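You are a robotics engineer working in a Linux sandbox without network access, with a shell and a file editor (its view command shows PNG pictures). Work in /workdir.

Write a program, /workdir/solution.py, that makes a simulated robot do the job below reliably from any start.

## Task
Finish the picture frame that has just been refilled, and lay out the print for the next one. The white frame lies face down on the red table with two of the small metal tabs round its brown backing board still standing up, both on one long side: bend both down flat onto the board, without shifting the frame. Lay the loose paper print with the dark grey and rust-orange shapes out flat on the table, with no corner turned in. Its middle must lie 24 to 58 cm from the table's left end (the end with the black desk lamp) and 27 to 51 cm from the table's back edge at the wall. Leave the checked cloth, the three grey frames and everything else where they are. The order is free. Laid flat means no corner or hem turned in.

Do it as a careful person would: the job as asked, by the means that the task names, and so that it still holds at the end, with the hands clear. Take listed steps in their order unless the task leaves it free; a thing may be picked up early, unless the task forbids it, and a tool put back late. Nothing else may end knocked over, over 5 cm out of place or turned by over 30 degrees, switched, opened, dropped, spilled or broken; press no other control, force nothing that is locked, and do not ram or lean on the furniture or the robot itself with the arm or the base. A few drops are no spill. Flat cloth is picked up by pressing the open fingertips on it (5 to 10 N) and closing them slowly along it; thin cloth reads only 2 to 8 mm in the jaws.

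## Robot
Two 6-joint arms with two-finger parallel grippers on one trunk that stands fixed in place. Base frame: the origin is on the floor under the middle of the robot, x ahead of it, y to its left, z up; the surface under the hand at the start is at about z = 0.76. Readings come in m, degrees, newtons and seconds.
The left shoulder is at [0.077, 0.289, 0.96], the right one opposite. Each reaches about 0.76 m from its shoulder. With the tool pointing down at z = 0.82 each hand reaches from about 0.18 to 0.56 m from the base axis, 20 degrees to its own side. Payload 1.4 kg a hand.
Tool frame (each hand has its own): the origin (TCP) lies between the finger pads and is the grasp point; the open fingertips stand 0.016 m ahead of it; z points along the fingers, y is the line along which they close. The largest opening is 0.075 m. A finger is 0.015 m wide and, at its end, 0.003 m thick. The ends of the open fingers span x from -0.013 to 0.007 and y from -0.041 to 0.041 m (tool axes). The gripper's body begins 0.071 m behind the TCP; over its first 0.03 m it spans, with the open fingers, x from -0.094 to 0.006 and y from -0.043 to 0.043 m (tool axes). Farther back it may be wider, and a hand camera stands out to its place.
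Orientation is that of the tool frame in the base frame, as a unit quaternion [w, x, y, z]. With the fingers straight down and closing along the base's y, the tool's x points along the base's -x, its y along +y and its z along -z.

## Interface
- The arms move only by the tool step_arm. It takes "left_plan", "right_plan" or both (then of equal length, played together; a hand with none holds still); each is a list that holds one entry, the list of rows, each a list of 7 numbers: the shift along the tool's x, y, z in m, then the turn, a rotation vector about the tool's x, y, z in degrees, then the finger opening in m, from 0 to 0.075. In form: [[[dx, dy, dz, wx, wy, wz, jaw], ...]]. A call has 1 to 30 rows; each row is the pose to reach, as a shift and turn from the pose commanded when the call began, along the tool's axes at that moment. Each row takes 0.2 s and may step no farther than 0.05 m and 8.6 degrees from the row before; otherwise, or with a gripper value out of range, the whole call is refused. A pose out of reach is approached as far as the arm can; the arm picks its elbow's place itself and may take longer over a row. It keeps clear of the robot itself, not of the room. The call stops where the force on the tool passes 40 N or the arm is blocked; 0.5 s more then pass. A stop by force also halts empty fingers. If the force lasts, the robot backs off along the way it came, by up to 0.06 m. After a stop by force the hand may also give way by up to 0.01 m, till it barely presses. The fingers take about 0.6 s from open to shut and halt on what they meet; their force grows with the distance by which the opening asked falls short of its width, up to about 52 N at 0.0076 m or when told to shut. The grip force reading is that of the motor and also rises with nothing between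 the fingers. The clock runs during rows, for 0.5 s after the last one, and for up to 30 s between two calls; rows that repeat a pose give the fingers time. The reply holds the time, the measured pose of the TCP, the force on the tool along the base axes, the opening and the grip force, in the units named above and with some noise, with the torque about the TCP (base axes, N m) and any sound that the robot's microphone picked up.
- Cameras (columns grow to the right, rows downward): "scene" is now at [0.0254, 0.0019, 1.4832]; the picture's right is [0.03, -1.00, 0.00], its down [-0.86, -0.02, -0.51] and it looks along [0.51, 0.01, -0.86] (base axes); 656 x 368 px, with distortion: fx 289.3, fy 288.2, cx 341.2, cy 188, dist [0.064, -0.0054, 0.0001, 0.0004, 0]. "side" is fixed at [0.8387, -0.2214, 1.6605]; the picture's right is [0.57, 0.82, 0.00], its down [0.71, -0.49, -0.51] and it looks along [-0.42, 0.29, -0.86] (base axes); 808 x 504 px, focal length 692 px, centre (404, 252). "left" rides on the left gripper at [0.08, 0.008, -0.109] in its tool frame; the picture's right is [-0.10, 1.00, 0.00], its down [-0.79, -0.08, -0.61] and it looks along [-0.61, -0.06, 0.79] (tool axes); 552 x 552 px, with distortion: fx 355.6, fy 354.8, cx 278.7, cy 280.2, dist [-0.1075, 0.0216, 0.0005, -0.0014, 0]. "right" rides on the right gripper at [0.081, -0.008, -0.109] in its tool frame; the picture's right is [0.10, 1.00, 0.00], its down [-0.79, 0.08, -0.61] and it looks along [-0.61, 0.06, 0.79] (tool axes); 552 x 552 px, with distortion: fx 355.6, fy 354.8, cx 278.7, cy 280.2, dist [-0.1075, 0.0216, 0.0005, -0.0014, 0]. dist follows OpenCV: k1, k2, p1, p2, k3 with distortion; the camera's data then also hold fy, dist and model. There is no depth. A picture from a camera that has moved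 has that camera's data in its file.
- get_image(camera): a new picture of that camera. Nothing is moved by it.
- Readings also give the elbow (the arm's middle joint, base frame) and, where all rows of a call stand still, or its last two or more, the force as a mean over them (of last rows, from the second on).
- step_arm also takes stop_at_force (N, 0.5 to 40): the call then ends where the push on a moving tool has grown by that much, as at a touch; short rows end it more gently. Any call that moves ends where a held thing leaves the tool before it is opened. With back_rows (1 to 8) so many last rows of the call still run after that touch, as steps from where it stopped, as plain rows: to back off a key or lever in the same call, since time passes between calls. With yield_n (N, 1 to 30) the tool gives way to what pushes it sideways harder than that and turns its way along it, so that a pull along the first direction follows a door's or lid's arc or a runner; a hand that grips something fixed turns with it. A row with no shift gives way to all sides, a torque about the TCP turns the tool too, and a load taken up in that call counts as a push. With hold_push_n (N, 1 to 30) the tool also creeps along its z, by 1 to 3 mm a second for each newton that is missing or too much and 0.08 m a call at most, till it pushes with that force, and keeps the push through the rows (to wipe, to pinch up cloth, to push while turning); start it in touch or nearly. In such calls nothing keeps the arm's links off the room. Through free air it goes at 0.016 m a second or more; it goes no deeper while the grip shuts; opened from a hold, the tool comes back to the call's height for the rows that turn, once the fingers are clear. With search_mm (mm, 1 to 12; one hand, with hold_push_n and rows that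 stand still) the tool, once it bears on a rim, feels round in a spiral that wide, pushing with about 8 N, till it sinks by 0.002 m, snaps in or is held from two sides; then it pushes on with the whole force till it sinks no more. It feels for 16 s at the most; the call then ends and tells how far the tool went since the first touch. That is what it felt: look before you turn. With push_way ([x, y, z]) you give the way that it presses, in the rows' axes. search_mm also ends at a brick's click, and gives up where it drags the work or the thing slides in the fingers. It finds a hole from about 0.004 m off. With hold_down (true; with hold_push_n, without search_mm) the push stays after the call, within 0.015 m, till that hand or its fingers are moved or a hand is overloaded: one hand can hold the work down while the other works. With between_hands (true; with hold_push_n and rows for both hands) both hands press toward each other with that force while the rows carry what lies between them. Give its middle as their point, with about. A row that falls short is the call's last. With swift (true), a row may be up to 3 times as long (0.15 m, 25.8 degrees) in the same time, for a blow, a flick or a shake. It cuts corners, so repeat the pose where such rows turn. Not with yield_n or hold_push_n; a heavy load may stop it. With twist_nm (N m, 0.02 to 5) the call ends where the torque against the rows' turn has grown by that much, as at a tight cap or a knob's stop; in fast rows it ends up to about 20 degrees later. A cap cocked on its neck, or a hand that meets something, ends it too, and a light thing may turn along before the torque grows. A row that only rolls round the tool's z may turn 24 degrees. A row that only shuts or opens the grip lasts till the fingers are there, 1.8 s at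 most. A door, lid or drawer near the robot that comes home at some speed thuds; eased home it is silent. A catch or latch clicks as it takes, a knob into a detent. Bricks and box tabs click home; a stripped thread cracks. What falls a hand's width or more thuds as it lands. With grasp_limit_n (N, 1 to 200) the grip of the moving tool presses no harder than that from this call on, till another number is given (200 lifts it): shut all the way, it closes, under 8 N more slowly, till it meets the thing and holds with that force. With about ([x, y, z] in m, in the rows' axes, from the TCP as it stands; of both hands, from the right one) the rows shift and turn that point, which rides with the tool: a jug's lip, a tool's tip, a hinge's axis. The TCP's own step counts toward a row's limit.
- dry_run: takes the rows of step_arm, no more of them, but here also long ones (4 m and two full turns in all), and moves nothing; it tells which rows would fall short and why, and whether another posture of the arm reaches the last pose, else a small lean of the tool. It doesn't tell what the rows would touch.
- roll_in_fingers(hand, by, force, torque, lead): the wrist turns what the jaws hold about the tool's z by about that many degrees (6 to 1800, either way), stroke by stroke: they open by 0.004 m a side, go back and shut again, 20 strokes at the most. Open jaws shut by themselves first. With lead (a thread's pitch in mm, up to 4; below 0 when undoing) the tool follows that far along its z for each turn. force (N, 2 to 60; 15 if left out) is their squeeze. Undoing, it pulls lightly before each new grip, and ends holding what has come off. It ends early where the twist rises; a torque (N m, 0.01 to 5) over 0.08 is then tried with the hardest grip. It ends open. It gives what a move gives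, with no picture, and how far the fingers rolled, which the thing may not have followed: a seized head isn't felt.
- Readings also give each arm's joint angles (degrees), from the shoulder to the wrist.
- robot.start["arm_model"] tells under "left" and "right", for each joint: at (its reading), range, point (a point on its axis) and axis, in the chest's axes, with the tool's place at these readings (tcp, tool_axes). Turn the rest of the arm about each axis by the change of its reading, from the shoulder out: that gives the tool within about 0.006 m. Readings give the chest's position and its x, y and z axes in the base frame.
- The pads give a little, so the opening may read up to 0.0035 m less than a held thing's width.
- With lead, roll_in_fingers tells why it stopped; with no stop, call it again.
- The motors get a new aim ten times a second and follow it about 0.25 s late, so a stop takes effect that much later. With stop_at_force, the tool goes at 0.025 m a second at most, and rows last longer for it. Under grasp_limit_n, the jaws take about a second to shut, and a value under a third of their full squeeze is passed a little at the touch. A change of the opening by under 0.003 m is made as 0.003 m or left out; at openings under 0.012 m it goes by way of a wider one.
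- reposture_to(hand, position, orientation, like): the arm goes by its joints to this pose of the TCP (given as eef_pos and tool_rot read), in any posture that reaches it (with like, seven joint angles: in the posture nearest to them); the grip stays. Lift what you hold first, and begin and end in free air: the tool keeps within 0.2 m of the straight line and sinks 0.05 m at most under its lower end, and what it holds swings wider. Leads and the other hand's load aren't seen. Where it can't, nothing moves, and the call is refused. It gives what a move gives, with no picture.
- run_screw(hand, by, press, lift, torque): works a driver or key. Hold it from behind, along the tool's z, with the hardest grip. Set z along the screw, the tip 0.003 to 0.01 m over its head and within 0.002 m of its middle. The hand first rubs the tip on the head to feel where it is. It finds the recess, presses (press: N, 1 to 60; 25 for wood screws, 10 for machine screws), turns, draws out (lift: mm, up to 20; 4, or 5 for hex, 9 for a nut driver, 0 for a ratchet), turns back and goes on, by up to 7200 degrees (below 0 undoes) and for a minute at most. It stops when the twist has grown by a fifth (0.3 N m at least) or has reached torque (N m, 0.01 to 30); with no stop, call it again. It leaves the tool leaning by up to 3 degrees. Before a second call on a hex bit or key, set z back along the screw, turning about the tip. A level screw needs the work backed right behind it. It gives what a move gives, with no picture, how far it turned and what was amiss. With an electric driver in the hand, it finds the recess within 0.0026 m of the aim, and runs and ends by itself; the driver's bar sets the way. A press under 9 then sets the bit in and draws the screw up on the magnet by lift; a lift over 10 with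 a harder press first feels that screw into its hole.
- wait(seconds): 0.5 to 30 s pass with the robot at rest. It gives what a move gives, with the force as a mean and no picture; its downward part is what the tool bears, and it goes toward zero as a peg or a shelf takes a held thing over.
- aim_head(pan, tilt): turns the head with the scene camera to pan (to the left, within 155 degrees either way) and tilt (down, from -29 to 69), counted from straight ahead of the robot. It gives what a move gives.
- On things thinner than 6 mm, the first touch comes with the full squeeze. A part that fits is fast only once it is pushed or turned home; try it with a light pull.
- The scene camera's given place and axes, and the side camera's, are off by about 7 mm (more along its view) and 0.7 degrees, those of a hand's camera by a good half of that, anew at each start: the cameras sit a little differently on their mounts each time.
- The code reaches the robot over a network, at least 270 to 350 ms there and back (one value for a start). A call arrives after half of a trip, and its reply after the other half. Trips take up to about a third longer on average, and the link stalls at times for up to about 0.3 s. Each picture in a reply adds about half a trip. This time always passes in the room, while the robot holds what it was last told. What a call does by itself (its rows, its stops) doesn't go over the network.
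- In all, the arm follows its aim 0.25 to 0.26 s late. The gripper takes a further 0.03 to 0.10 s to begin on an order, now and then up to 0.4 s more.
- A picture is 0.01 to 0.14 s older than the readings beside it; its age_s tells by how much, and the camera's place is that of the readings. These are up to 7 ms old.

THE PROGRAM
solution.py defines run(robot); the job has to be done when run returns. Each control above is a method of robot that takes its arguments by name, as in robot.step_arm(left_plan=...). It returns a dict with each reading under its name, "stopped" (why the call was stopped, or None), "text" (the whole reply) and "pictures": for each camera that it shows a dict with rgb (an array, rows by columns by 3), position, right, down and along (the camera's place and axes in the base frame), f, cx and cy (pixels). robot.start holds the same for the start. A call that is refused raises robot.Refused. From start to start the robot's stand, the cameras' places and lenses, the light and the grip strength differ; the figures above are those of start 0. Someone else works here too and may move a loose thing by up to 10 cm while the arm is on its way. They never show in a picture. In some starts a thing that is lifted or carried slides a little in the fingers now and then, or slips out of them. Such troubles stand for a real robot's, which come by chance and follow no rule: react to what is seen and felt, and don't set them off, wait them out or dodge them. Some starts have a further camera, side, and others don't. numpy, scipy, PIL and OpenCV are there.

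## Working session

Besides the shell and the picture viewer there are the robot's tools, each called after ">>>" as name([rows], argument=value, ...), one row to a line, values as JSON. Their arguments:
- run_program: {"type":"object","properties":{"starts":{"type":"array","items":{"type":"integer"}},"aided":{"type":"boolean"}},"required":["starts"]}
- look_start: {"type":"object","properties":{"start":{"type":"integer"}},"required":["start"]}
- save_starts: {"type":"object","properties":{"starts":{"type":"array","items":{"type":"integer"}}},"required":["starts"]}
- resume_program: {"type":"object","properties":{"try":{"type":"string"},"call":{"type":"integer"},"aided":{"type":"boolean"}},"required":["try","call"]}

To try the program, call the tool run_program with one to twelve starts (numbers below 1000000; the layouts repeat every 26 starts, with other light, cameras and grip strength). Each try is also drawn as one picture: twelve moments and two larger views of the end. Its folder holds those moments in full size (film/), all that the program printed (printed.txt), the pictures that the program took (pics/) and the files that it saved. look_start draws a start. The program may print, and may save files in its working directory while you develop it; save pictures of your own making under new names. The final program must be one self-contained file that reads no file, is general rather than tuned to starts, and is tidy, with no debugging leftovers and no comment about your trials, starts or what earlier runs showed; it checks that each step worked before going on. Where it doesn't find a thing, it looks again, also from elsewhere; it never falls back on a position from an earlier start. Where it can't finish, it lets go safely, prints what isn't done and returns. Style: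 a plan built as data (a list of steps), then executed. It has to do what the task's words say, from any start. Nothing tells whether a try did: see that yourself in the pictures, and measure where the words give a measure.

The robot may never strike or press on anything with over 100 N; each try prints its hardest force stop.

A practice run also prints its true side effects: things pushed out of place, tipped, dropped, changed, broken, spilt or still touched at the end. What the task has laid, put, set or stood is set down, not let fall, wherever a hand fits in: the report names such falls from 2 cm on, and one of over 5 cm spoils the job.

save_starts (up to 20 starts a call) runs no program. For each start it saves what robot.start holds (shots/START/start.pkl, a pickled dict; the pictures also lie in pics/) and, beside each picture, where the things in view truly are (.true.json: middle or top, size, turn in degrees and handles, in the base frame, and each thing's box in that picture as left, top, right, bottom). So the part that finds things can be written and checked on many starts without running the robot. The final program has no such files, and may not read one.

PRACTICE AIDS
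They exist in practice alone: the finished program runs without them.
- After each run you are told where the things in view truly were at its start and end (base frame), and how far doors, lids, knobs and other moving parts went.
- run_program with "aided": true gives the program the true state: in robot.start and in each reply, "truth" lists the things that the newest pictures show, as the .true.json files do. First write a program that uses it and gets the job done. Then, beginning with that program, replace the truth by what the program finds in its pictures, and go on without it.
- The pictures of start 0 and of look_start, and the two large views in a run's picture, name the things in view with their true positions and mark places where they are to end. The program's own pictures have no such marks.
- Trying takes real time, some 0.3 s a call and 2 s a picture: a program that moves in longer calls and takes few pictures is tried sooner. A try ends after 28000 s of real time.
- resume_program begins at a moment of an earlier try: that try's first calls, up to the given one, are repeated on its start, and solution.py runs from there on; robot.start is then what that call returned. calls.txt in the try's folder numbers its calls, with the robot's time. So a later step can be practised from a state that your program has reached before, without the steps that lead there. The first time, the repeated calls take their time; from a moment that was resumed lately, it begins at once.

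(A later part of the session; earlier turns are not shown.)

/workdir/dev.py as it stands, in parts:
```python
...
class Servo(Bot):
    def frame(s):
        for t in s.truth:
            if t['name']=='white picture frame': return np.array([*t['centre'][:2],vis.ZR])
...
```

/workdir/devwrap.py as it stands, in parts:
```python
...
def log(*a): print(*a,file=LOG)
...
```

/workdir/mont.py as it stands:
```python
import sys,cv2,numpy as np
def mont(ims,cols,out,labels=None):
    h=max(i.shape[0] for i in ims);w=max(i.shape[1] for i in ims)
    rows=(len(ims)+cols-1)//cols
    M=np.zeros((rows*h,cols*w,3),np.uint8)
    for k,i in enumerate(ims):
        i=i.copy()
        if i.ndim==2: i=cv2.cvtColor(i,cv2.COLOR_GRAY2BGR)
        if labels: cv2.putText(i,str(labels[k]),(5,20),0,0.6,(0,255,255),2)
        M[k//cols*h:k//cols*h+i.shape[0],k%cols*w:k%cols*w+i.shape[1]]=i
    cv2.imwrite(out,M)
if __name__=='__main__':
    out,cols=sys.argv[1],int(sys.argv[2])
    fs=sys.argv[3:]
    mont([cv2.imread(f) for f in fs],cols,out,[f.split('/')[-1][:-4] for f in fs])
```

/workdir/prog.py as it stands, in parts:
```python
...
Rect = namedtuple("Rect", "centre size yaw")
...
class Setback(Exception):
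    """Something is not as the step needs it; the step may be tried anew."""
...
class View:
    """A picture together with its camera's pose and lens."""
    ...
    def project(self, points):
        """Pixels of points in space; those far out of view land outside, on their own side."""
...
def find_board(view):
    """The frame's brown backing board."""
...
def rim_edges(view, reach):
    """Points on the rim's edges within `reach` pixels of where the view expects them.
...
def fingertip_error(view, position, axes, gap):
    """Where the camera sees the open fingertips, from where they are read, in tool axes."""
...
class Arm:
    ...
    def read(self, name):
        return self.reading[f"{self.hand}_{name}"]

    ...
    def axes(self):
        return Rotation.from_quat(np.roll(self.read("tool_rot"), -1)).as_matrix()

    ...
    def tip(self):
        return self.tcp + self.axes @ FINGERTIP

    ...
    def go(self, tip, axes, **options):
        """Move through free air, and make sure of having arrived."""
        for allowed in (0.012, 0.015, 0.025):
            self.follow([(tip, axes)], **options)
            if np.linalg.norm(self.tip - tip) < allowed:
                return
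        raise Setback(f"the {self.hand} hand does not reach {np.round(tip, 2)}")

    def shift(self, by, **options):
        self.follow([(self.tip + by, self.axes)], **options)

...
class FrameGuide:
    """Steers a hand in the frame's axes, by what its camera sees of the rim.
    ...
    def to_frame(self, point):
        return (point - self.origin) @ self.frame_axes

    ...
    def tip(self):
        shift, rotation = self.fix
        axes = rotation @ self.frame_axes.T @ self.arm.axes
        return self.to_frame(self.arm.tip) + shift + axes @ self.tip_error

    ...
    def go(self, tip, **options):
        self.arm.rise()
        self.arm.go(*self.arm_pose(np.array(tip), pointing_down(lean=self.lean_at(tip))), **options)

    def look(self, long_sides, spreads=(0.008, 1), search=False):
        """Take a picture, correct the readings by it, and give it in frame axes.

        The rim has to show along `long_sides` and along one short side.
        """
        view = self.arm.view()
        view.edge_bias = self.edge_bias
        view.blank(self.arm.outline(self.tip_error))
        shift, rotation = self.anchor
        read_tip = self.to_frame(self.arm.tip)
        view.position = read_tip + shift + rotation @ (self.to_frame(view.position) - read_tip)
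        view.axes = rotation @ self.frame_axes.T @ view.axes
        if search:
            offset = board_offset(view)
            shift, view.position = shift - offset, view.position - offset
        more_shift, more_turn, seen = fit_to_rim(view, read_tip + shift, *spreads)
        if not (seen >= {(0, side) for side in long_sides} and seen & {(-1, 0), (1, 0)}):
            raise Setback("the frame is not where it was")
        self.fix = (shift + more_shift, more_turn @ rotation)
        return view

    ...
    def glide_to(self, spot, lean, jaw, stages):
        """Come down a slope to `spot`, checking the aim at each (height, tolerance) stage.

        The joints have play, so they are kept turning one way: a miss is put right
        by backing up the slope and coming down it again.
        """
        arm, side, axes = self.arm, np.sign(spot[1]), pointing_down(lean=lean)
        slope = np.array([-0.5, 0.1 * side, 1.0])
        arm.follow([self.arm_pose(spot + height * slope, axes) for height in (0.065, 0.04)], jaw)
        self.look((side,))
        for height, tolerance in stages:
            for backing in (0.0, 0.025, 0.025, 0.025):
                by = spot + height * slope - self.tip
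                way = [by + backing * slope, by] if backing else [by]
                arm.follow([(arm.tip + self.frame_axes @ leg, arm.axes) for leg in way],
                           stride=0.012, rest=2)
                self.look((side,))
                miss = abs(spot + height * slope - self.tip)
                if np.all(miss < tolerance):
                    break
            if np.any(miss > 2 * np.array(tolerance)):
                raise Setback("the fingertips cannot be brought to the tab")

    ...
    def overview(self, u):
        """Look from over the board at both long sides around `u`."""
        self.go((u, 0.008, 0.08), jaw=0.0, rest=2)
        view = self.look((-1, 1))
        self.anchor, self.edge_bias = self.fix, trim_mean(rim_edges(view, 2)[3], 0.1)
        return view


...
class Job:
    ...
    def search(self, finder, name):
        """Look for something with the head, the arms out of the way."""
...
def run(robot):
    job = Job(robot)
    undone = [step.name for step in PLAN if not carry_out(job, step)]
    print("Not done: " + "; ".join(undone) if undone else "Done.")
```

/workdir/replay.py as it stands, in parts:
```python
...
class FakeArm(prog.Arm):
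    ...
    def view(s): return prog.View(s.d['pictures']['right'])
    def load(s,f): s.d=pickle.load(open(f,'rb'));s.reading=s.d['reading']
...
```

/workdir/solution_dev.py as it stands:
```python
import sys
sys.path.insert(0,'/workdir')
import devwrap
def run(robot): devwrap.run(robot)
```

```bash
cd /workdir; grep -n -E "tip=|view_frame|tip_tab|press_tab|tab_angle|_right.pkl" runs/046_start1101/log.txt | cut -c1-150 | sed -n '22,70p'
```

```text
68:  [43] p18_right.pkl 
69:       tip=(70.5 12.4 82.2) shift=(-11.4 19.0 -9.0) turn=[-0.6  5.3  2.1] te=(9.5 -2.8 -5.6)
71:       tab_angle -> 37.945408580684955
72:press_tab (0, 0)
74:  [45] p19_right.pkl 
75:       tip=(52.0 96.0 46.6) shift=(-10.2 13.5 -11.4) turn=[-1.4  4.9  2.2] te=(9.5 -2.8 -5.6)
77:  [47] p20_right.pkl 
78:       tip=(71.7 98.0 12.0) shift=(-15.5 14.1 -11.5) turn=[-1.5  5.   2.3] te=(9.5 -2.8 -5.6)
80:  [49] p21_right.pkl 
81:       tip=(73.2 97.7 10.7) shift=(-16.8 14.8 -11.3) turn=[-1.5  5.   2.4] te=(9.5 -2.8 -5.6)
85:view_frame (np.float64(0.07475000000000008),)
87:  [54] p22_right.pkl 
88:       tip=(78.5 9.1 81.6) shift=(-13.3 17.6 -10.8) turn=[-0.6  5.5  2. ] te=(9.5 -2.8 -5.6)
90:       tab_angle -> 1.0130872217273263
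91:view_frame (np.float64(-0.07524999999999996),)
93:  [56] p23_right.pkl 
94:       tip=(-66.4 11.2 86.6) shift=(-5.9 19.3 -6.7) turn=[-0.3  4.8  2. ] te=(9.5 -2.8 -5.6)
96:       tab_angle -> 90
97:tip_tab (1, 0)
99:  [58] p24_right.pkl 
100:       tip=(-95.4 102.4 45.5) shift=(-4.7 10.3 -7.2) turn=[-2.   4.3  2. ] te=(9.5 -2.8 -5.6)
102:  [60] p25_right.pkl 
103:       tip=(-84.7 104.4 13.9) shift=(-4.1 8.4 -7.7) turn=[-1.5  3.6  1.8] te=(9.5 -2.8 -5.6)
105:  [62] p26_right.pkl 
106:       tip=(-84.4 110.5 12.6) shift=(-4.6 9.6 -7.9) turn=[-1.5  3.5  2.1] te=(9.5 -2.8 -5.6)
108:  [64] p27_right.pkl 
109:       tip=(-81.6 108.2 17.7) shift=(-4.8 9.8 -7.4) turn=[-1.4  3.5  2.1] te=(9.5 -2.8 -5.6)
111:  [66] p28_right.pkl 
112:view_frame (np.float64(-0.07524999999999996),)
119:  [72] p31_right.pkl 
120:       tip=(-65.3 23.4 183.4) shift=(-2.9 20.2 -5.5) turn=[-0.4  4.6  1.9] te=(0.0 0.0 0.0)
122:  [74] p32_right.pkl 
124:  [76] p33_right.pkl 
125:       tip=(-78.0 8.6 70.7) shift=(-4.3 22.6 -6.6) turn=[-0.8  4.7  2. ] te=(9.3 -3.2 -5.6)
127:       tab_angle -> 90
128:tip_tab (1, 0)
130:  [78] p34_right.pkl 
131:       tip=(-91.6 100.9 49.0) shift=(-3.4 12.6 -7.4) turn=[-2.1  4.3  1.9] te=(9.3 -3.2 -5.6)
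133:  [80] p35_right.pkl 
134:       tip=(-83.0 106.0 12.5) shift=(-2.8 11.1 -7.5) turn=[-1.6  3.8  1.8] te=(9.3 -3.2 -5.6)
136:  [82] p36_right.pkl 
137:       tip=(-80.2 106.5 -0.8) shift=(-2.8 11.2 -7.0) turn=[-1.6  3.8  1.8] te=(9.3 -3.2 -5.6)
139:  [84] p37_right.pkl 
140:view_frame (np.float64(-0.07524999999999996),)
147:  [90] p40_right.pkl 
148:       tip=(-64.3 27.3 183.2) shift=(-2.9 20.3 -5.5) turn=[-0.5  4.6  1.9] te=(0.0 0.0 0.0)
150:  [92] p41_right.pkl 
152:  [94] p42_right.pkl 
153:       tip=(-78.8 6.0 73.0) shift=(-4.0 21.1 -6.5) turn=[-0.8  4.7  1.7] te=(9.2 -3.1 -5.8)
```

```bash
cd /workdir; python - <<'E'
import pickle,cv2,numpy as np,prog
from mont import mont
ims=[];lab=[]
for n in('p27','p28','p37'):
    d=pickle.load(open(f'runs/046_start1101/{n}_right.pkl','rb'));v=prog.View(d['pictures']['right'])
    im=np.ascontiguousarray(np.clip(v.rgb,0,255)[...,::-1].astype(np.uint8))
    c=np.array(d['pictures']['right']['rgb'])[...,0]>=254
    ims.append(im);lab.append(f'{n} clipped {c.mean():.2f}')
mont(ims,3,'v/a.png',lab)
E
```

```text
(no output)
```

View /workdir/v/a.png

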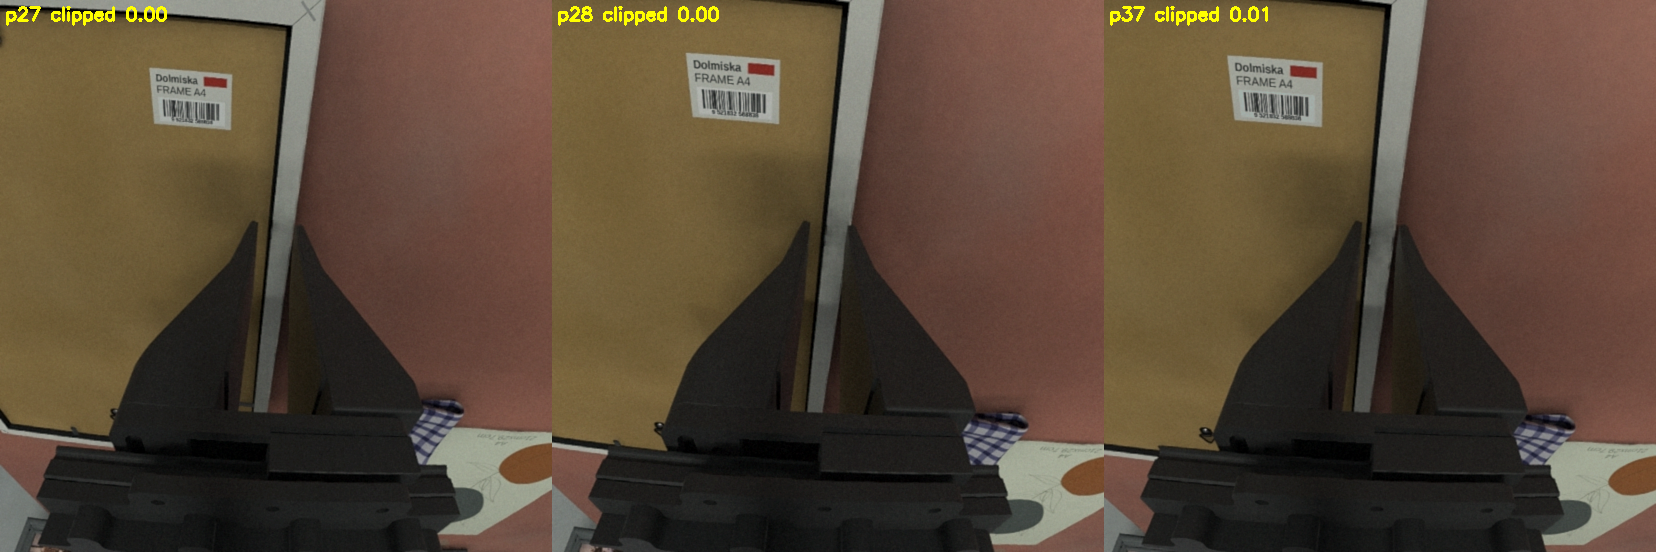

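```bash
cd /workdir; cat replay.py | head -50; grep -m2 find_board runs/046_start1101/log.txt
```

```text
import sys,glob,pickle,re,numpy as np,cv2,prog
from scipy.spatial.transform import Rotation as Rot
np.set_printoptions(precision=4,suppress=True,linewidth=200)
class FakeArm(prog.Arm):
    def __init__(s): s.hand='right'
    def view(s): return prog.View(s.d['pictures']['right'])
    def load(s,f): s.d=pickle.load(open(f,'rb'));s.reading=s.d['reading']
def replay(run,show=()):
    fs=sorted(glob.glob(run+'/p*.pkl'));arm=FakeArm();g=None;out=[]
    for f in fs:
        k=int(f.split('/')[-1][1:].split('_')[0])
        if 'scene' in f:
            board=prog.find_board(prog.View(pickle.load(open(f,'rb'))['pictures']['scene']));g=prog.FrameGuide(arm,board);first=True;continue
        if 'left' in f: continue
        arm.load(f)
        if first: g.look((-1,1),(0.04,6),search=True);g.anchor=g.fix;first=False;continue
        if arm.read('finger_gap')>0.07: g.tip_error=prog.fingertip_error(arm.view(),arm.tcp,arm.axes,arm.read('finger_gap'));continue
        wide=abs(g.tip[1])<0.05
        if k in show:
            re_=prog.rim_edges;log=[]
            def spy(v,r): o=re_(v,r);log.append((o,r));return o
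            prog.rim_edges=spy
        v=g.look((-1,1),(0.005,1)) if wide else g.look((1,))
        if wide: g.anchor=g.fix
        if k in show:
            prog.rim_edges=re_
            for (px,an,di),r in log[:2]:
                im=np.ascontiguousarray(v.rgb[...,::-1].astype(np.uint8))
                for p,a in zip(px,an): cv2.circle(im,tuple(np.round(p).astype(int).tolist()),1,(0,0,255) if abs(a).max() in(0.16,0.116) else (0,255,0),-1)
                out.append(im)
        yield k,wide,g,v,arm.d,out
if __name__=='__main__':
    from mont import mont
    show=[int(a) for a in sys.argv[2:]]
    for k,wide,g,v,d,out in replay(glob.glob(f'runs/{sys.argv[1]}')[0],show):
        if k in show: print(k,g.tip*1000,g.fix[0]*1000)
    mont(out,4,'v/a.png')
       find_board -> Rect(centre=array([ 0.4387, -0.3263]), size=array([0.295, 0.205]), yaw=0.0)
       find_board -> Rect(centre=array([ 0.44  , -0.3238]), size=array([0.2925, 0.205 ]), yaw=0.0)
```

```bash
cd /workdir; cat > rp2.py <<'E'
"""replay the close looks of a logged run: rp2.py RUNDIR [picture numbers to draw]"""
import sys,glob,pickle,re,numpy as np,cv2,prog
from replay import FakeArm
from mont import mont
def replay(run,show=(),ims=None):
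    txt=open(run+'/log.txt').read().splitlines();arm=FakeArm();g=None;last=None
    for i,l in enumerate(txt):
        m=re.search(r'p(\d+)_(\w+)\.pkl',l)
        if m and m[2]=='scene': last=f'{run}/{m[0]}'
        if 'find_board -> Rect' in l:
            g=prog.FrameGuide(arm,prog.find_board(prog.View(pickle.load(open(last,'rb'))['pictures']['scene'])));first=True
        if m and m[2]=='right':
            k=int(m[1]);arm.load(f'{run}/{m[0]}')
            if first: g.look((-1,1),(0.04,6),search=True);g.anchor=g.fix;first=False;continue
            if arm.read('finger_gap')>0.07: g.tip_error=prog.fingertip_error(arm.view(),arm.tcp,arm.axes,arm.read('finger_gap'));continue
            wide=abs(g.tip[1])<0.05
            re_=prog.rim_edges;ft=prog.fit_to_rim;log=[];res=[]
            def spy(v,r): o=re_(v,r);log.append((v,o,r));return o
            def spy2(*a): r=ft(*a);res.append(r);return r
            prog.rim_edges=spy;prog.fit_to_rim=spy2;ok=True
            try: v=g.look((-1,1)) if wide else g.look((1,))
            except prog.Setback: ok=False
            prog.rim_edges=re_;prog.fit_to_rim=ft
            if wide and ok: g.anchor,g.edge_bias=g.fix,prog.trim_mean(prog.rim_edges(v,2)[3],0.1)
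            cnt=prog.Counter(tuple((x[:2]*1000).round().astype(int).tolist()) for x in log[-1][1][1])
            if k in show:
                v,(px,an,di,_),r=log[-1];im=np.ascontiguousarray(np.clip(np.nan_to_num(v.rgb)*1.3,0,255)[...,::-1].astype(np.uint8))
                for h in(prog.RIM_INNER,prog.RIM_OUTER):
                    c=np.array([[1,1],[1,-1],[-1,-1],[-1,1],[1,1]])*h
                    P=np.concatenate([np.linspace(c[j],c[j+1],40) for j in range(4)])
                    for p in v.project(np.c_[P,np.zeros(len(P))]):
                        if abs(p).max()<2000: cv2.circle(im,tuple(np.round(p).astype(int).tolist()),0,(0,255,0),-1)
                for p in px: cv2.circle(im,tuple(np.round(p).astype(int).tolist()),1,(255,0,255),-1)
                ims.append(im)
            yield k,wide,ok,g,cnt,res[0]
if __name__=='__main__':
    show=[int(a) for a in sys.argv[2:]];ims=[]
    for k,wide,ok,g,cnt,res in replay(glob.glob(f'runs/{sys.argv[1]}')[0],show,ims):
        if k in show: print(k,wide,ok,(g.tip*1000).round(1),(g.fix[0]*1000).round(1),dict(cnt),res[2])
        if k>=max(show): break
    mont(ims,3,'v/a.png')
E
python rp2.py 046_start1101 27 28 37
```

```text
27 False True [-81.6 108.2  17.7] [-4.8  9.8 -7.4] {(-150, 0): 30, (150, 0): 3, (160, 0): 1, (0, 106): 22, (0, 116): 22} {(np.float64(-1.0), np.float64(0.0)), (np.float64(0.0), np.float64(1.0))}
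28 False False [-75.1 107.3   2.4] [-4.8  9.8 -7.4] {(150, 0): 3, (160, 0): 3, (0, 106): 23, (0, 116): 23} {(np.float64(0.0), np.float64(1.0))}
37 False False [-75.  108.4   1.1] [-2.8 11.2 -7. ] {(150, 0): 2, (160, 0): 1, (0, 106): 22, (0, 116): 22} {(np.float64(0.0), np.float64(1.0))}
```

View /workdir/v/a.png

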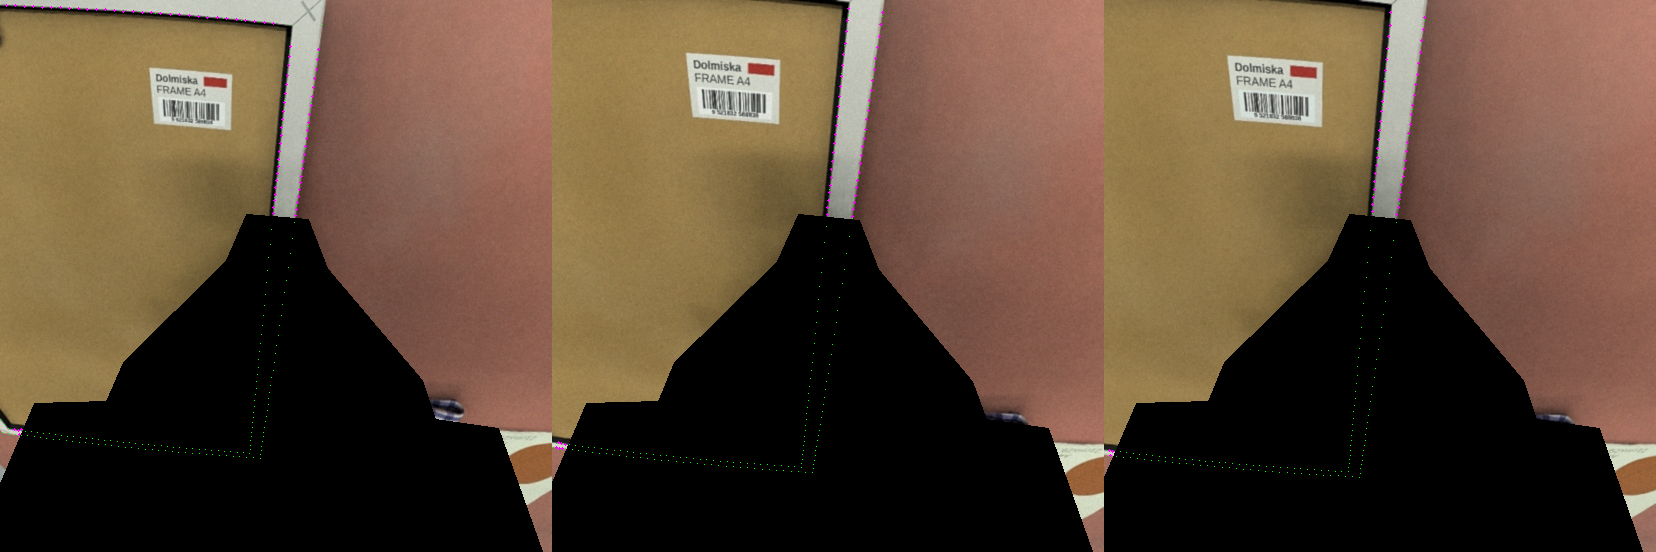

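```bash
cd /workdir; python - <<'E'
s=open('prog.py').read()
old=s[s.index('    def look(self'):s.index('        view = self.arm.view()\n        view.edge_bias')]
new='''    def look(self, long_sides, spreads=(0.008, 1), search=False, close=False):
        """Take a picture, correct the readings by it, and give it in frame axes.

        The rim has to show along `long_sides` and along one short side.  From `close`
        by, that side may be out of sight; the last correction along u then stands.
        """
'''
s=s.replace(old,new)
old='''        if not (seen >= {(0, side) for side in long_sides} and seen & {(-1, 0), (1, 0)}):
            raise Setback("the frame is not where it was")
        self.fix = (shift + more_shift, more_turn @ rotation)
'''
new='''        short_sides = seen & {(-1, 0), (1, 0)}
        if not (seen >= {(0, side) for side in long_sides} and (short_sides or close)):
            raise Setback("the frame is not where it was")
        if not short_sides:
            more_shift[0] = self.fix[0][0] - shift[0]
        self.fix = (shift + more_shift, more_turn @ rotation)
'''
assert old in s;s=s.replace(old,new)
old='''                           stride=0.012, rest=2)
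                self.look((side,))
'''
assert old in s;s=s.replace(old,old.replace('(side,))','(side,), close=True)'))
open('prog.py','w').write(s)
E
cat > rp3.py <<'E'
# margins of the short sides in close looks, and the fit without them
import glob,copy,numpy as np,prog,rp2,pickle
from multiprocessing import Pool
np.set_printoptions(precision=1,suppress=True,linewidth=200)
def one(run):
    out=[];prev=None;was_wide=True
    try:
      for k,wide,ok,g,cnt,res in rp2.replay(run):
        ns=max(cnt.get((-150,0),0)+cnt.get((-160,0),0),cnt.get((150,0),0)+cnt.get((160,0),0))
        nl=cnt.get((0,106),0)+cnt.get((0,116),0);no=cnt.get((0,-106),0)+cnt.get((0,-116),0)
        d=np.full(3,np.nan)
        if not wide and not was_wide and ok:
            full,fix=g.tip,g.fix;re_=prog.rim_edges
            def long_only(v,r):
                o=re_(v,r);m=o[1][:,0]==0;return tuple(x[m] for x in o)
            prog.rim_edges=long_only;g.fix=prev
            try: g.look((1,),close=True);d=(g.tip-full)*1000
            except prog.Setback: d[:]=99
            prog.rim_edges=re_;g.fix=fix
        out.append((run[5:],k,'wide' if wide else 'first' if was_wide else 'close','far' if g.tip[0]>0 else 'near',ok,ns,nl,no,d,g.tip_error[0]*1000))
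        prev,was_wide=g.fix,wide
    except Exception as e: print(run,repr(e))
    return out
if __name__=='__main__':
    runs=[r for r in sorted(glob.glob('runs/03[456]_*')+glob.glob('runs/046_*')+glob.glob('runs/025_*')) if glob.glob(r+'/log.txt')]
    R=sum(Pool(2).map(one,runs,1),[]);print(len(runs),len(R));pickle.dump(R,open('rp3.pkl','wb'))
    for kind in('wide','first','close'):
        for end in('far','near'):
            X=[r for r in R if r[2]==kind and r[3]==end];ns=np.array([r[5] for r in X]);nl=np.array([r[6] for r in X]);no=np.array([r[7] for r in X])
            print(kind,end,len(X),'short pts',np.percentile(ns,[0,5,50]),'long',np.percentile(nl,[0,5,50]),'opp',np.percentile(no,[0,5,50]),'fails',sum(not r[4] for r in X))
            if kind=='close':
                D=np.array([r[8] for r in X]);D=D[~np.isnan(D[:,0])];print('   without short sides: mean',D.mean(0),'sd',D.std(0),'max',abs(D).max(0))
E
time python rp3.py
```

```text
29 700
wide far 125 short pts [ 93.   98.2 115. ] long [ 87.   94.2 109. ] opp [80.  83.2 96. ] fails 0
wide near 122 short pts [13.  37.2 90.5] long [144.  148.1 160. ] opp [155.  191.1 194. ] fails 0
first far 67 short pts [68.  80.3 96. ] long [63. 65. 73.] opp [0. 0. 0.] fails 0
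first near 65 short pts [20. 36. 42.] long [22. 42. 48.] opp [ 0.   1.6 37. ] fails 0
close far 156 short pts [44. 58. 72.] long [46. 50. 62.] opp [0. 0. 0.] fails 0
   without short sides: mean [ 0.6  0.  -0.5] sd [1.  0.2 0.5] max [6.1 0.5 1.6]
close near 165 short pts [ 3.  8. 33.] long [36. 38. 42.] opp [0. 0. 0.] fails 9
   without short sides: mean [0.6 0.6 0.4] sd [7.9 7.9 8. ] max [99. 99. 99.]
real	0m38.393s
user	1m12.215s
sys	0m0.928s
```

```bash
cd /workdir; python - <<'E'
import pickle,numpy as np
np.set_printoptions(precision=1,suppress=True,linewidth=200)
R=pickle.load(open('rp3.pkl','rb'))
for kind in('wide','first'):
    for r in sorted([r for r in R if r[2]==kind and r[3]=='near'],key=lambda r:r[5])[:7]: print(r[:8],round(r[9],1))
C=[r for r in R if r[2]=='close' and r[3]=='near' and not np.isnan(r[8][0])]
for r in sorted(C,key=lambda r:-abs(r[8]).max())[:4]: print(r)
D=np.array([r[8] for r in C if r[8][0]<90]);print(D.mean(0),D.std(0),abs(D).max(0))
print([ (r[0],r[1],r[5]) for r in R if r[2]=='close' and r[5]<16])
E
```

```text
('046_start1101', 23, 'wide', 'near', True, 13, 160, 188) 9.5
('046_start1103', 5, 'wide', 'near', True, 20, 165, 190) 1.3
('034_start1048', 40, 'wide', 'near', True, 25, 144, 155) 4.8
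('046_start1104', 5, 'wide', 'near', True, 33, 162, 190) 4.9
('034_start105', 5, 'wide', 'near', True, 34, 172, 189) 5.6
('046_start1101', 5, 'wide', 'near', True, 34, 149, 192) 9.5
('036_start1078', 5, 'wide', 'near', True, 37, 156, 192) 0.7
('034_start1048', 41, 'first', 'near', True, 20, 22, 0) 4.8
('035_start1048', 24, 'first', 'near', True, 32, 44, 0) 4.8
('034_start1048', 48, 'first', 'near', True, 33, 46, 0) 4.6
('034_start105', 23, 'first', 'near', True, 36, 46, 0) 5.6
('036_start1027', 23, 'first', 'near', True, 36, 44, 8) 3.0
('046_start1100', 25, 'first', 'near', True, 36, 42, 13) -1.7
('034_start1022', 24, 'first', 'near', True, 37, 42, 9) 2.1
('046_start1101', 36, 'close', 'near', True, 26, 38, 0, array([99., 99., 99.]), np.float64(9.332695515373237))
('046_start1101', 27, 'close', 'near', True, 30, 44, 0, array([ 0.3, -0.2, -2. ]), np.float64(9.455736761020965))
('046_start1102', 25, 'close', 'near', True, 61, 38, 0, array([-0.2, -0.1, -2. ]), np.float64(3.7258488885785668))
('025_start10', 29, 'close', 'near', True, 62, 42, 0, array([ 0.1,  0.1, -1.9]), np.float64(-5.334615968260773))
[-0.   0.  -0.2] [0.2 0.1 0.8] [0.8 0.4 2. ]
[('034_start1048', 42, 6), ('046_start1101', 28, 6), ('046_start1101', 37, 3), ('046_start1101', 46, 4), ('046_start1101', 54, 4), ('046_start1101', 62, 4), ('046_start1101', 70, 4), ('046_start1101', 78, 4), ('046_start1101', 86, 4)]
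```

```bash
cd /workdir; cat > t10.py <<'E'
import numpy as np,prog,rp2,cv2
from mont import mont
ims=[];prev=None
for k,wide,ok,g,cnt,res in rp2.replay('runs/046_start1101',(5,23,36),ims):
    if k in(5,23,36): print(k,(g.tip*1000).round(1),dict(cnt))
    if k==36:
        re_=prog.rim_edges
        def long_only(v,r):
            o=re_(v,r);m=o[1][:,0]==0;print(r,prog.Counter(tuple((x[:2]*1000).round().astype(int).tolist()) for x in o[1]),np.round(o[3][m]).astype(int).tolist());return tuple(x[m] for x in o)
        prog.rim_edges=long_only
        try: g.look((1,),close=True)
        except prog.Setback as e: print(e)
        break
mont(ims,3,'v/a.png')
E
python t10.py
```

```text
5 [-70.2  12.6  75.4] {(-150, 0): 29, (-160, 0): 5, (150, 0): 3, (160, 0): 2, (0, -106): 96, (0, -116): 96, (0, 106): 72, (0, 116): 77}
23 [-66.4  11.2  86.6] {(-150, 0): 13, (150, 0): 4, (160, 0): 2, (0, -106): 94, (0, -116): 94, (0, 106): 78, (0, 116): 82}
36 [-80.2 106.5  -0.8] {(-150, 0): 26, (150, 0): 1, (0, 106): 19, (0, 116): 19}
34 Counter({(-150, 0): 23, (0, 106): 10, (0, 116): 8, (150, 0): 1}) [-31, 34, 33, 33, 32, 32, 32, 31, 31, 30, -34, -33, -33, -32, -32, -32, -31, -31]
the frame is not where it was
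```

View /workdir/v/a.png

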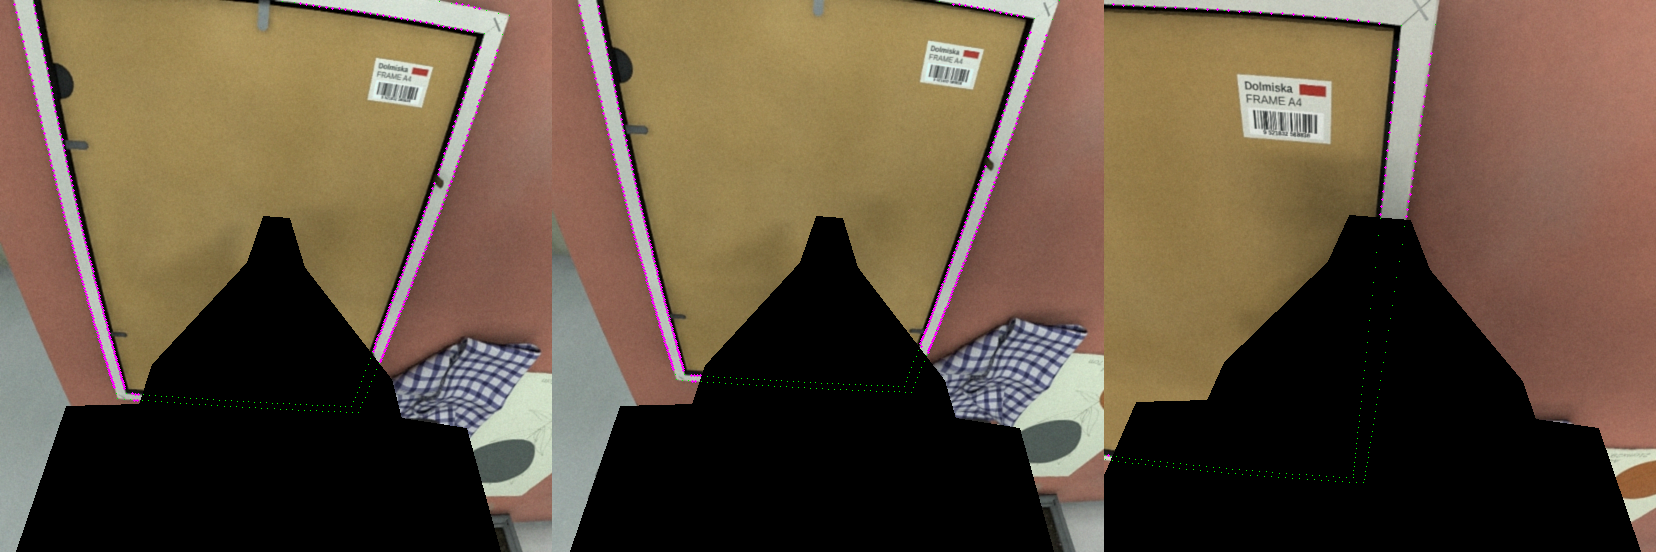

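```bash
cd /workdir; python - <<'E'
s=open('prog.py').read()
old='''        shift, rotation = self.anchor
        read_tip = self.to_frame(self.arm.tip)
'''
new='''        shift, rotation = self.anchor
        if close:
            shift = np.r_[self.fix[0][:2], shift[2]]
        read_tip = self.to_frame(self.arm.tip)
'''
assert old in s;s=s.replace(old,new)
old='''            more_shift[0] = self.fix[0][0] - shift[0]
'''
assert old in s;s=s.replace(old,'''            more_shift[0] = 0
''')
old='''        The rim has to show along `long_sides` and along one short side.  From `close`
        by, that side may be out of sight; the last correction along u then stands.
'''
new='''        The rim has to show along `long_sides` and along one short side.  A `close` look
        goes on from the last one, and keeps that one's u if no short side is in sight.
'''
assert old in s;s=s.replace(old,new)
old='''        """Look from over the board at both long sides around `u`."""
        self.go((u, 0.008, 0.08), jaw=0.0, rest=2)
'''
new='''        """Look from over the board at both long sides around `u`, and at that end of the frame."""
        self.go((u - 0.015, 0.008, 0.08), jaw=0.0, rest=2)
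'''
assert old in s;s=s.replace(old,new)
open('prog.py','w').write(s)
s=open('rp2.py').read()
s=s.replace("wide=abs(g.tip[1])<0.05","was_wide=wide;wide=abs(g.tip[1])<0.05").replace("g=None;last=None","g=None;last=None;wide=True").replace("else g.look((1,))","else g.look((1,),close=not was_wide)")
open('rp2.py','w').write(s)
E
cp rp3.pkl rp3_old.pkl; python rp3.py; python - <<'E'
# new close looks against the logged estimates
import sys;sys.path.insert(0,'/workdir')
import glob,re,numpy as np,rp2,os
os.chdir('/workdir')
np.set_printoptions(precision=2,suppress=True)
D=[]
for run in sorted(glob.glob('runs/036_*')+glob.glob('runs/046_*')):
    t=open(run+'/log.txt').read()
    L={int(m[1]):np.array(m[2].split(),float) for m in re.finditer(r'p(\d+)_right.pkl[^\n]*\n +tip=\(([^)]*)\)',t)}
    for k,wide,ok,g,cnt,res in rp2.replay(run):
        if not wide and ok and k in L: D.append(g.tip*1000-L[k])
D=np.array(D);print(len(D),D.mean(0),D.std(0),abs(D).max(0))
E
cp prog.py prog_v11.py; cp solution_dev.py solution.py
```

```text
29 700
wide far 125 short pts [ 93.   98.2 115. ] long [ 87.   94.2 109. ] opp [80.  83.2 96. ] fails 0
wide near 122 short pts [13.  37.2 90.5] long [144.  148.1 160. ] opp [155.  191.1 194. ] fails 0
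first far 67 short pts [68.  80.3 96. ] long [63. 65. 73.] opp [0. 0. 0.] fails 0
first near 65 short pts [20. 36. 42.] long [22. 42. 48.] opp [ 0.   1.6 37. ] fails 0
close far 156 short pts [44. 58. 72.] long [46. 50. 62.] opp [0. 0. 0.] fails 0
   without short sides: mean [ 0.5  0.  -0.4] sd [1.  0.1 0.5] max [6.3 0.5 1.6]
close near 165 short pts [ 3.  8. 33.] long [36. 38. 42.] opp [0. 0. 0.] fails 0
   without short sides: mean [-0.   0.  -0.3] sd [0.2 0.1 0.8] max [0.8 0.4 2.1]
169 [ 0.06 -0.   -0.02] [0.14 0.03 0.08] [0.63 0.1  0.56]
```

```bash
cd /workdir; cat > ext.py <<'E'
import glob,pickle,json,numpy as np,prog
from replay import FakeArm
from multiprocessing import Pool
np.set_printoptions(precision=1,suppress=True,linewidth=200)
def one(d):
    s=int(d[6:]);st=pickle.load(open(d+'/start.pkl','rb'));T={}
    for f in glob.glob(d+'/pics/*.true.json'):
        t=json.load(open(f));t=t if isinstance(t,list) else t['things']
        T.update({x['name']:x for x in t})
    fr=np.array(T['white picture frame']['centre'][:2])
    arm=FakeArm();arm.d=st;arm.reading=st
    try: te=prog.fingertip_error(arm.view(),arm.tcp,arm.axes,arm.read('finger_gap'))*1000
    except prog.Setback: te=np.full(3,np.nan)
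    g=prog.FrameGuide(arm,prog.Rect(fr,prog.SHEET,0.0))
    try:
        g.look((1,),(0.04,6),search=True);fx=np.r_[g.fix[0]*1000,prog.Rotation.from_matrix(g.fix[1]).as_rotvec(degrees=True)]
    except prog.Setback: fx=np.full(6,np.nan)
    p=st['pictures']
    return np.r_[s,fr[0],te,fx,p['right']['f'],p['scene']['f'],p['scene']['position'][2]*1000]
if __name__=='__main__':
    M=np.array(Pool(2).map(one,glob.glob('shots/*'),8));np.save('ext.npy',M)
    lay=lambda r:{.45:'A',.35:'B',.4:'C'}[round(r[1],2)]
    for k,n in enumerate('tex tey tez su sv sz rx ry rz fhand fhead hz'.split(),2):
        X=M[~np.isnan(M[:,k])];o=np.argsort(X[:,k]);f=lambda I:' '.join(f'{int(X[i,0])}{lay(X[i])}:{X[i,k]:.1f}' for i in I)
        print(n,len(X),'sd %.1f'%X[:,k].std(),'| low',f(o[:4]),'| high',f(o[-4:]))
    print('te failed',M[np.isnan(M[:,2]),0])
E
python ext.py
```

```text
tex 171 sd 5.5 | low 1169C:-18.7 1011C:-15.7 1181C:-15.4 1197B:-14.8 | high 8C:8.3 1101A:9.1 1079B:9.4 1102B:10.9
tey 171 sd 3.6 | low 1128B:-11.9 1122B:-11.6 16C:-9.8 1048C:-9.7 | high 1075A:5.4 1144A:5.5 1096B:6.1 14C:7.2
tez 171 sd 7.1 | low 1168C:-9.6 1144A:-8.4 1102B:-8.4 1000A:-7.8 | high 1148B:22.1 1011C:22.2 1100C:23.1 1161B:23.5
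su 215 sd 3.8 | low 1054C:-9.7 1121A:-9.1 14C:-9.1 8C:-9.0 | high 1039C:7.0 1048C:7.4 0A:8.8 1101A:9.3
sv 215 sd 4.8 | low 1075A:-18.5 14C:-15.6 1144A:-10.9 1028C:-10.0 | high 1022C:9.6 1046A:10.5 1056C:10.7 8C:17.9
sz 215 sd 5.4 | low 1184C:-12.5 1000A:-10.5 1139C:-9.7 1048C:-9.1 | high 1121A:12.5 1186C:13.4 21C:15.2 14C:21.0
rx 215 sd 1.5 | low 1036C:-3.7 1088C:-3.2 1139C:-3.1 1118A:-3.1 | high 1073B:3.1 1177B:3.2 1022C:3.5 8C:4.5
ry 215 sd 2.7 | low 1178C:-7.8 1126C:-7.7 1074C:-7.3 1048C:-7.1 | high 1084C:4.7 1032C:4.8 1188C:4.8 1058C:5.2
rz 215 sd 2.5 | low 1158C:-5.2 1178C:-5.2 8C:-5.1 1022C:-5.1 | high 1033C:4.2 1085C:4.2 1163C:4.3 1111C:4.4
fhand 226 sd 0.0 | low 1096B:355.6 1194C:355.6 41237B:355.6 3A:355.6 | high 1172C:355.6 1103C:355.6 1014A:355.6 1098A:355.6
fhead 226 sd 26.9 | low 1090C:216.2 1034C:216.6 1108C:216.7 1131B:217.3 | high 1195C:305.6 1022C:305.6 8C:306.0 1024B:306.4
hz 226 sd 7.3 | low 1133B:1457.6 1102B:1472.5 1174B:1472.5 17B:1472.6 | high 1199A:1500.4 1020A:1500.6 1078A:1501.6 1026A:1503.1
te failed [41237.  1039.  1155.  1142.  1073.  1083.  1183.  1076.  1050.  1019.  1087.  1024.    17.  1070.  1029.  1057.  1107.    21.  1129.  1028.  1135.    13.  1093.  1177.  1178.  1047.  1123.  1021.
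  1119.  1090.  1125.  1015.  1025.  1004.  1003.  1001.  1055.  1159.  1184.  1157.  1180.  1053.  1171.  1133.  1041.  1108.    20.    10.  1084.  1045.  1114.     4.  1081.  1145.  1134.]
```

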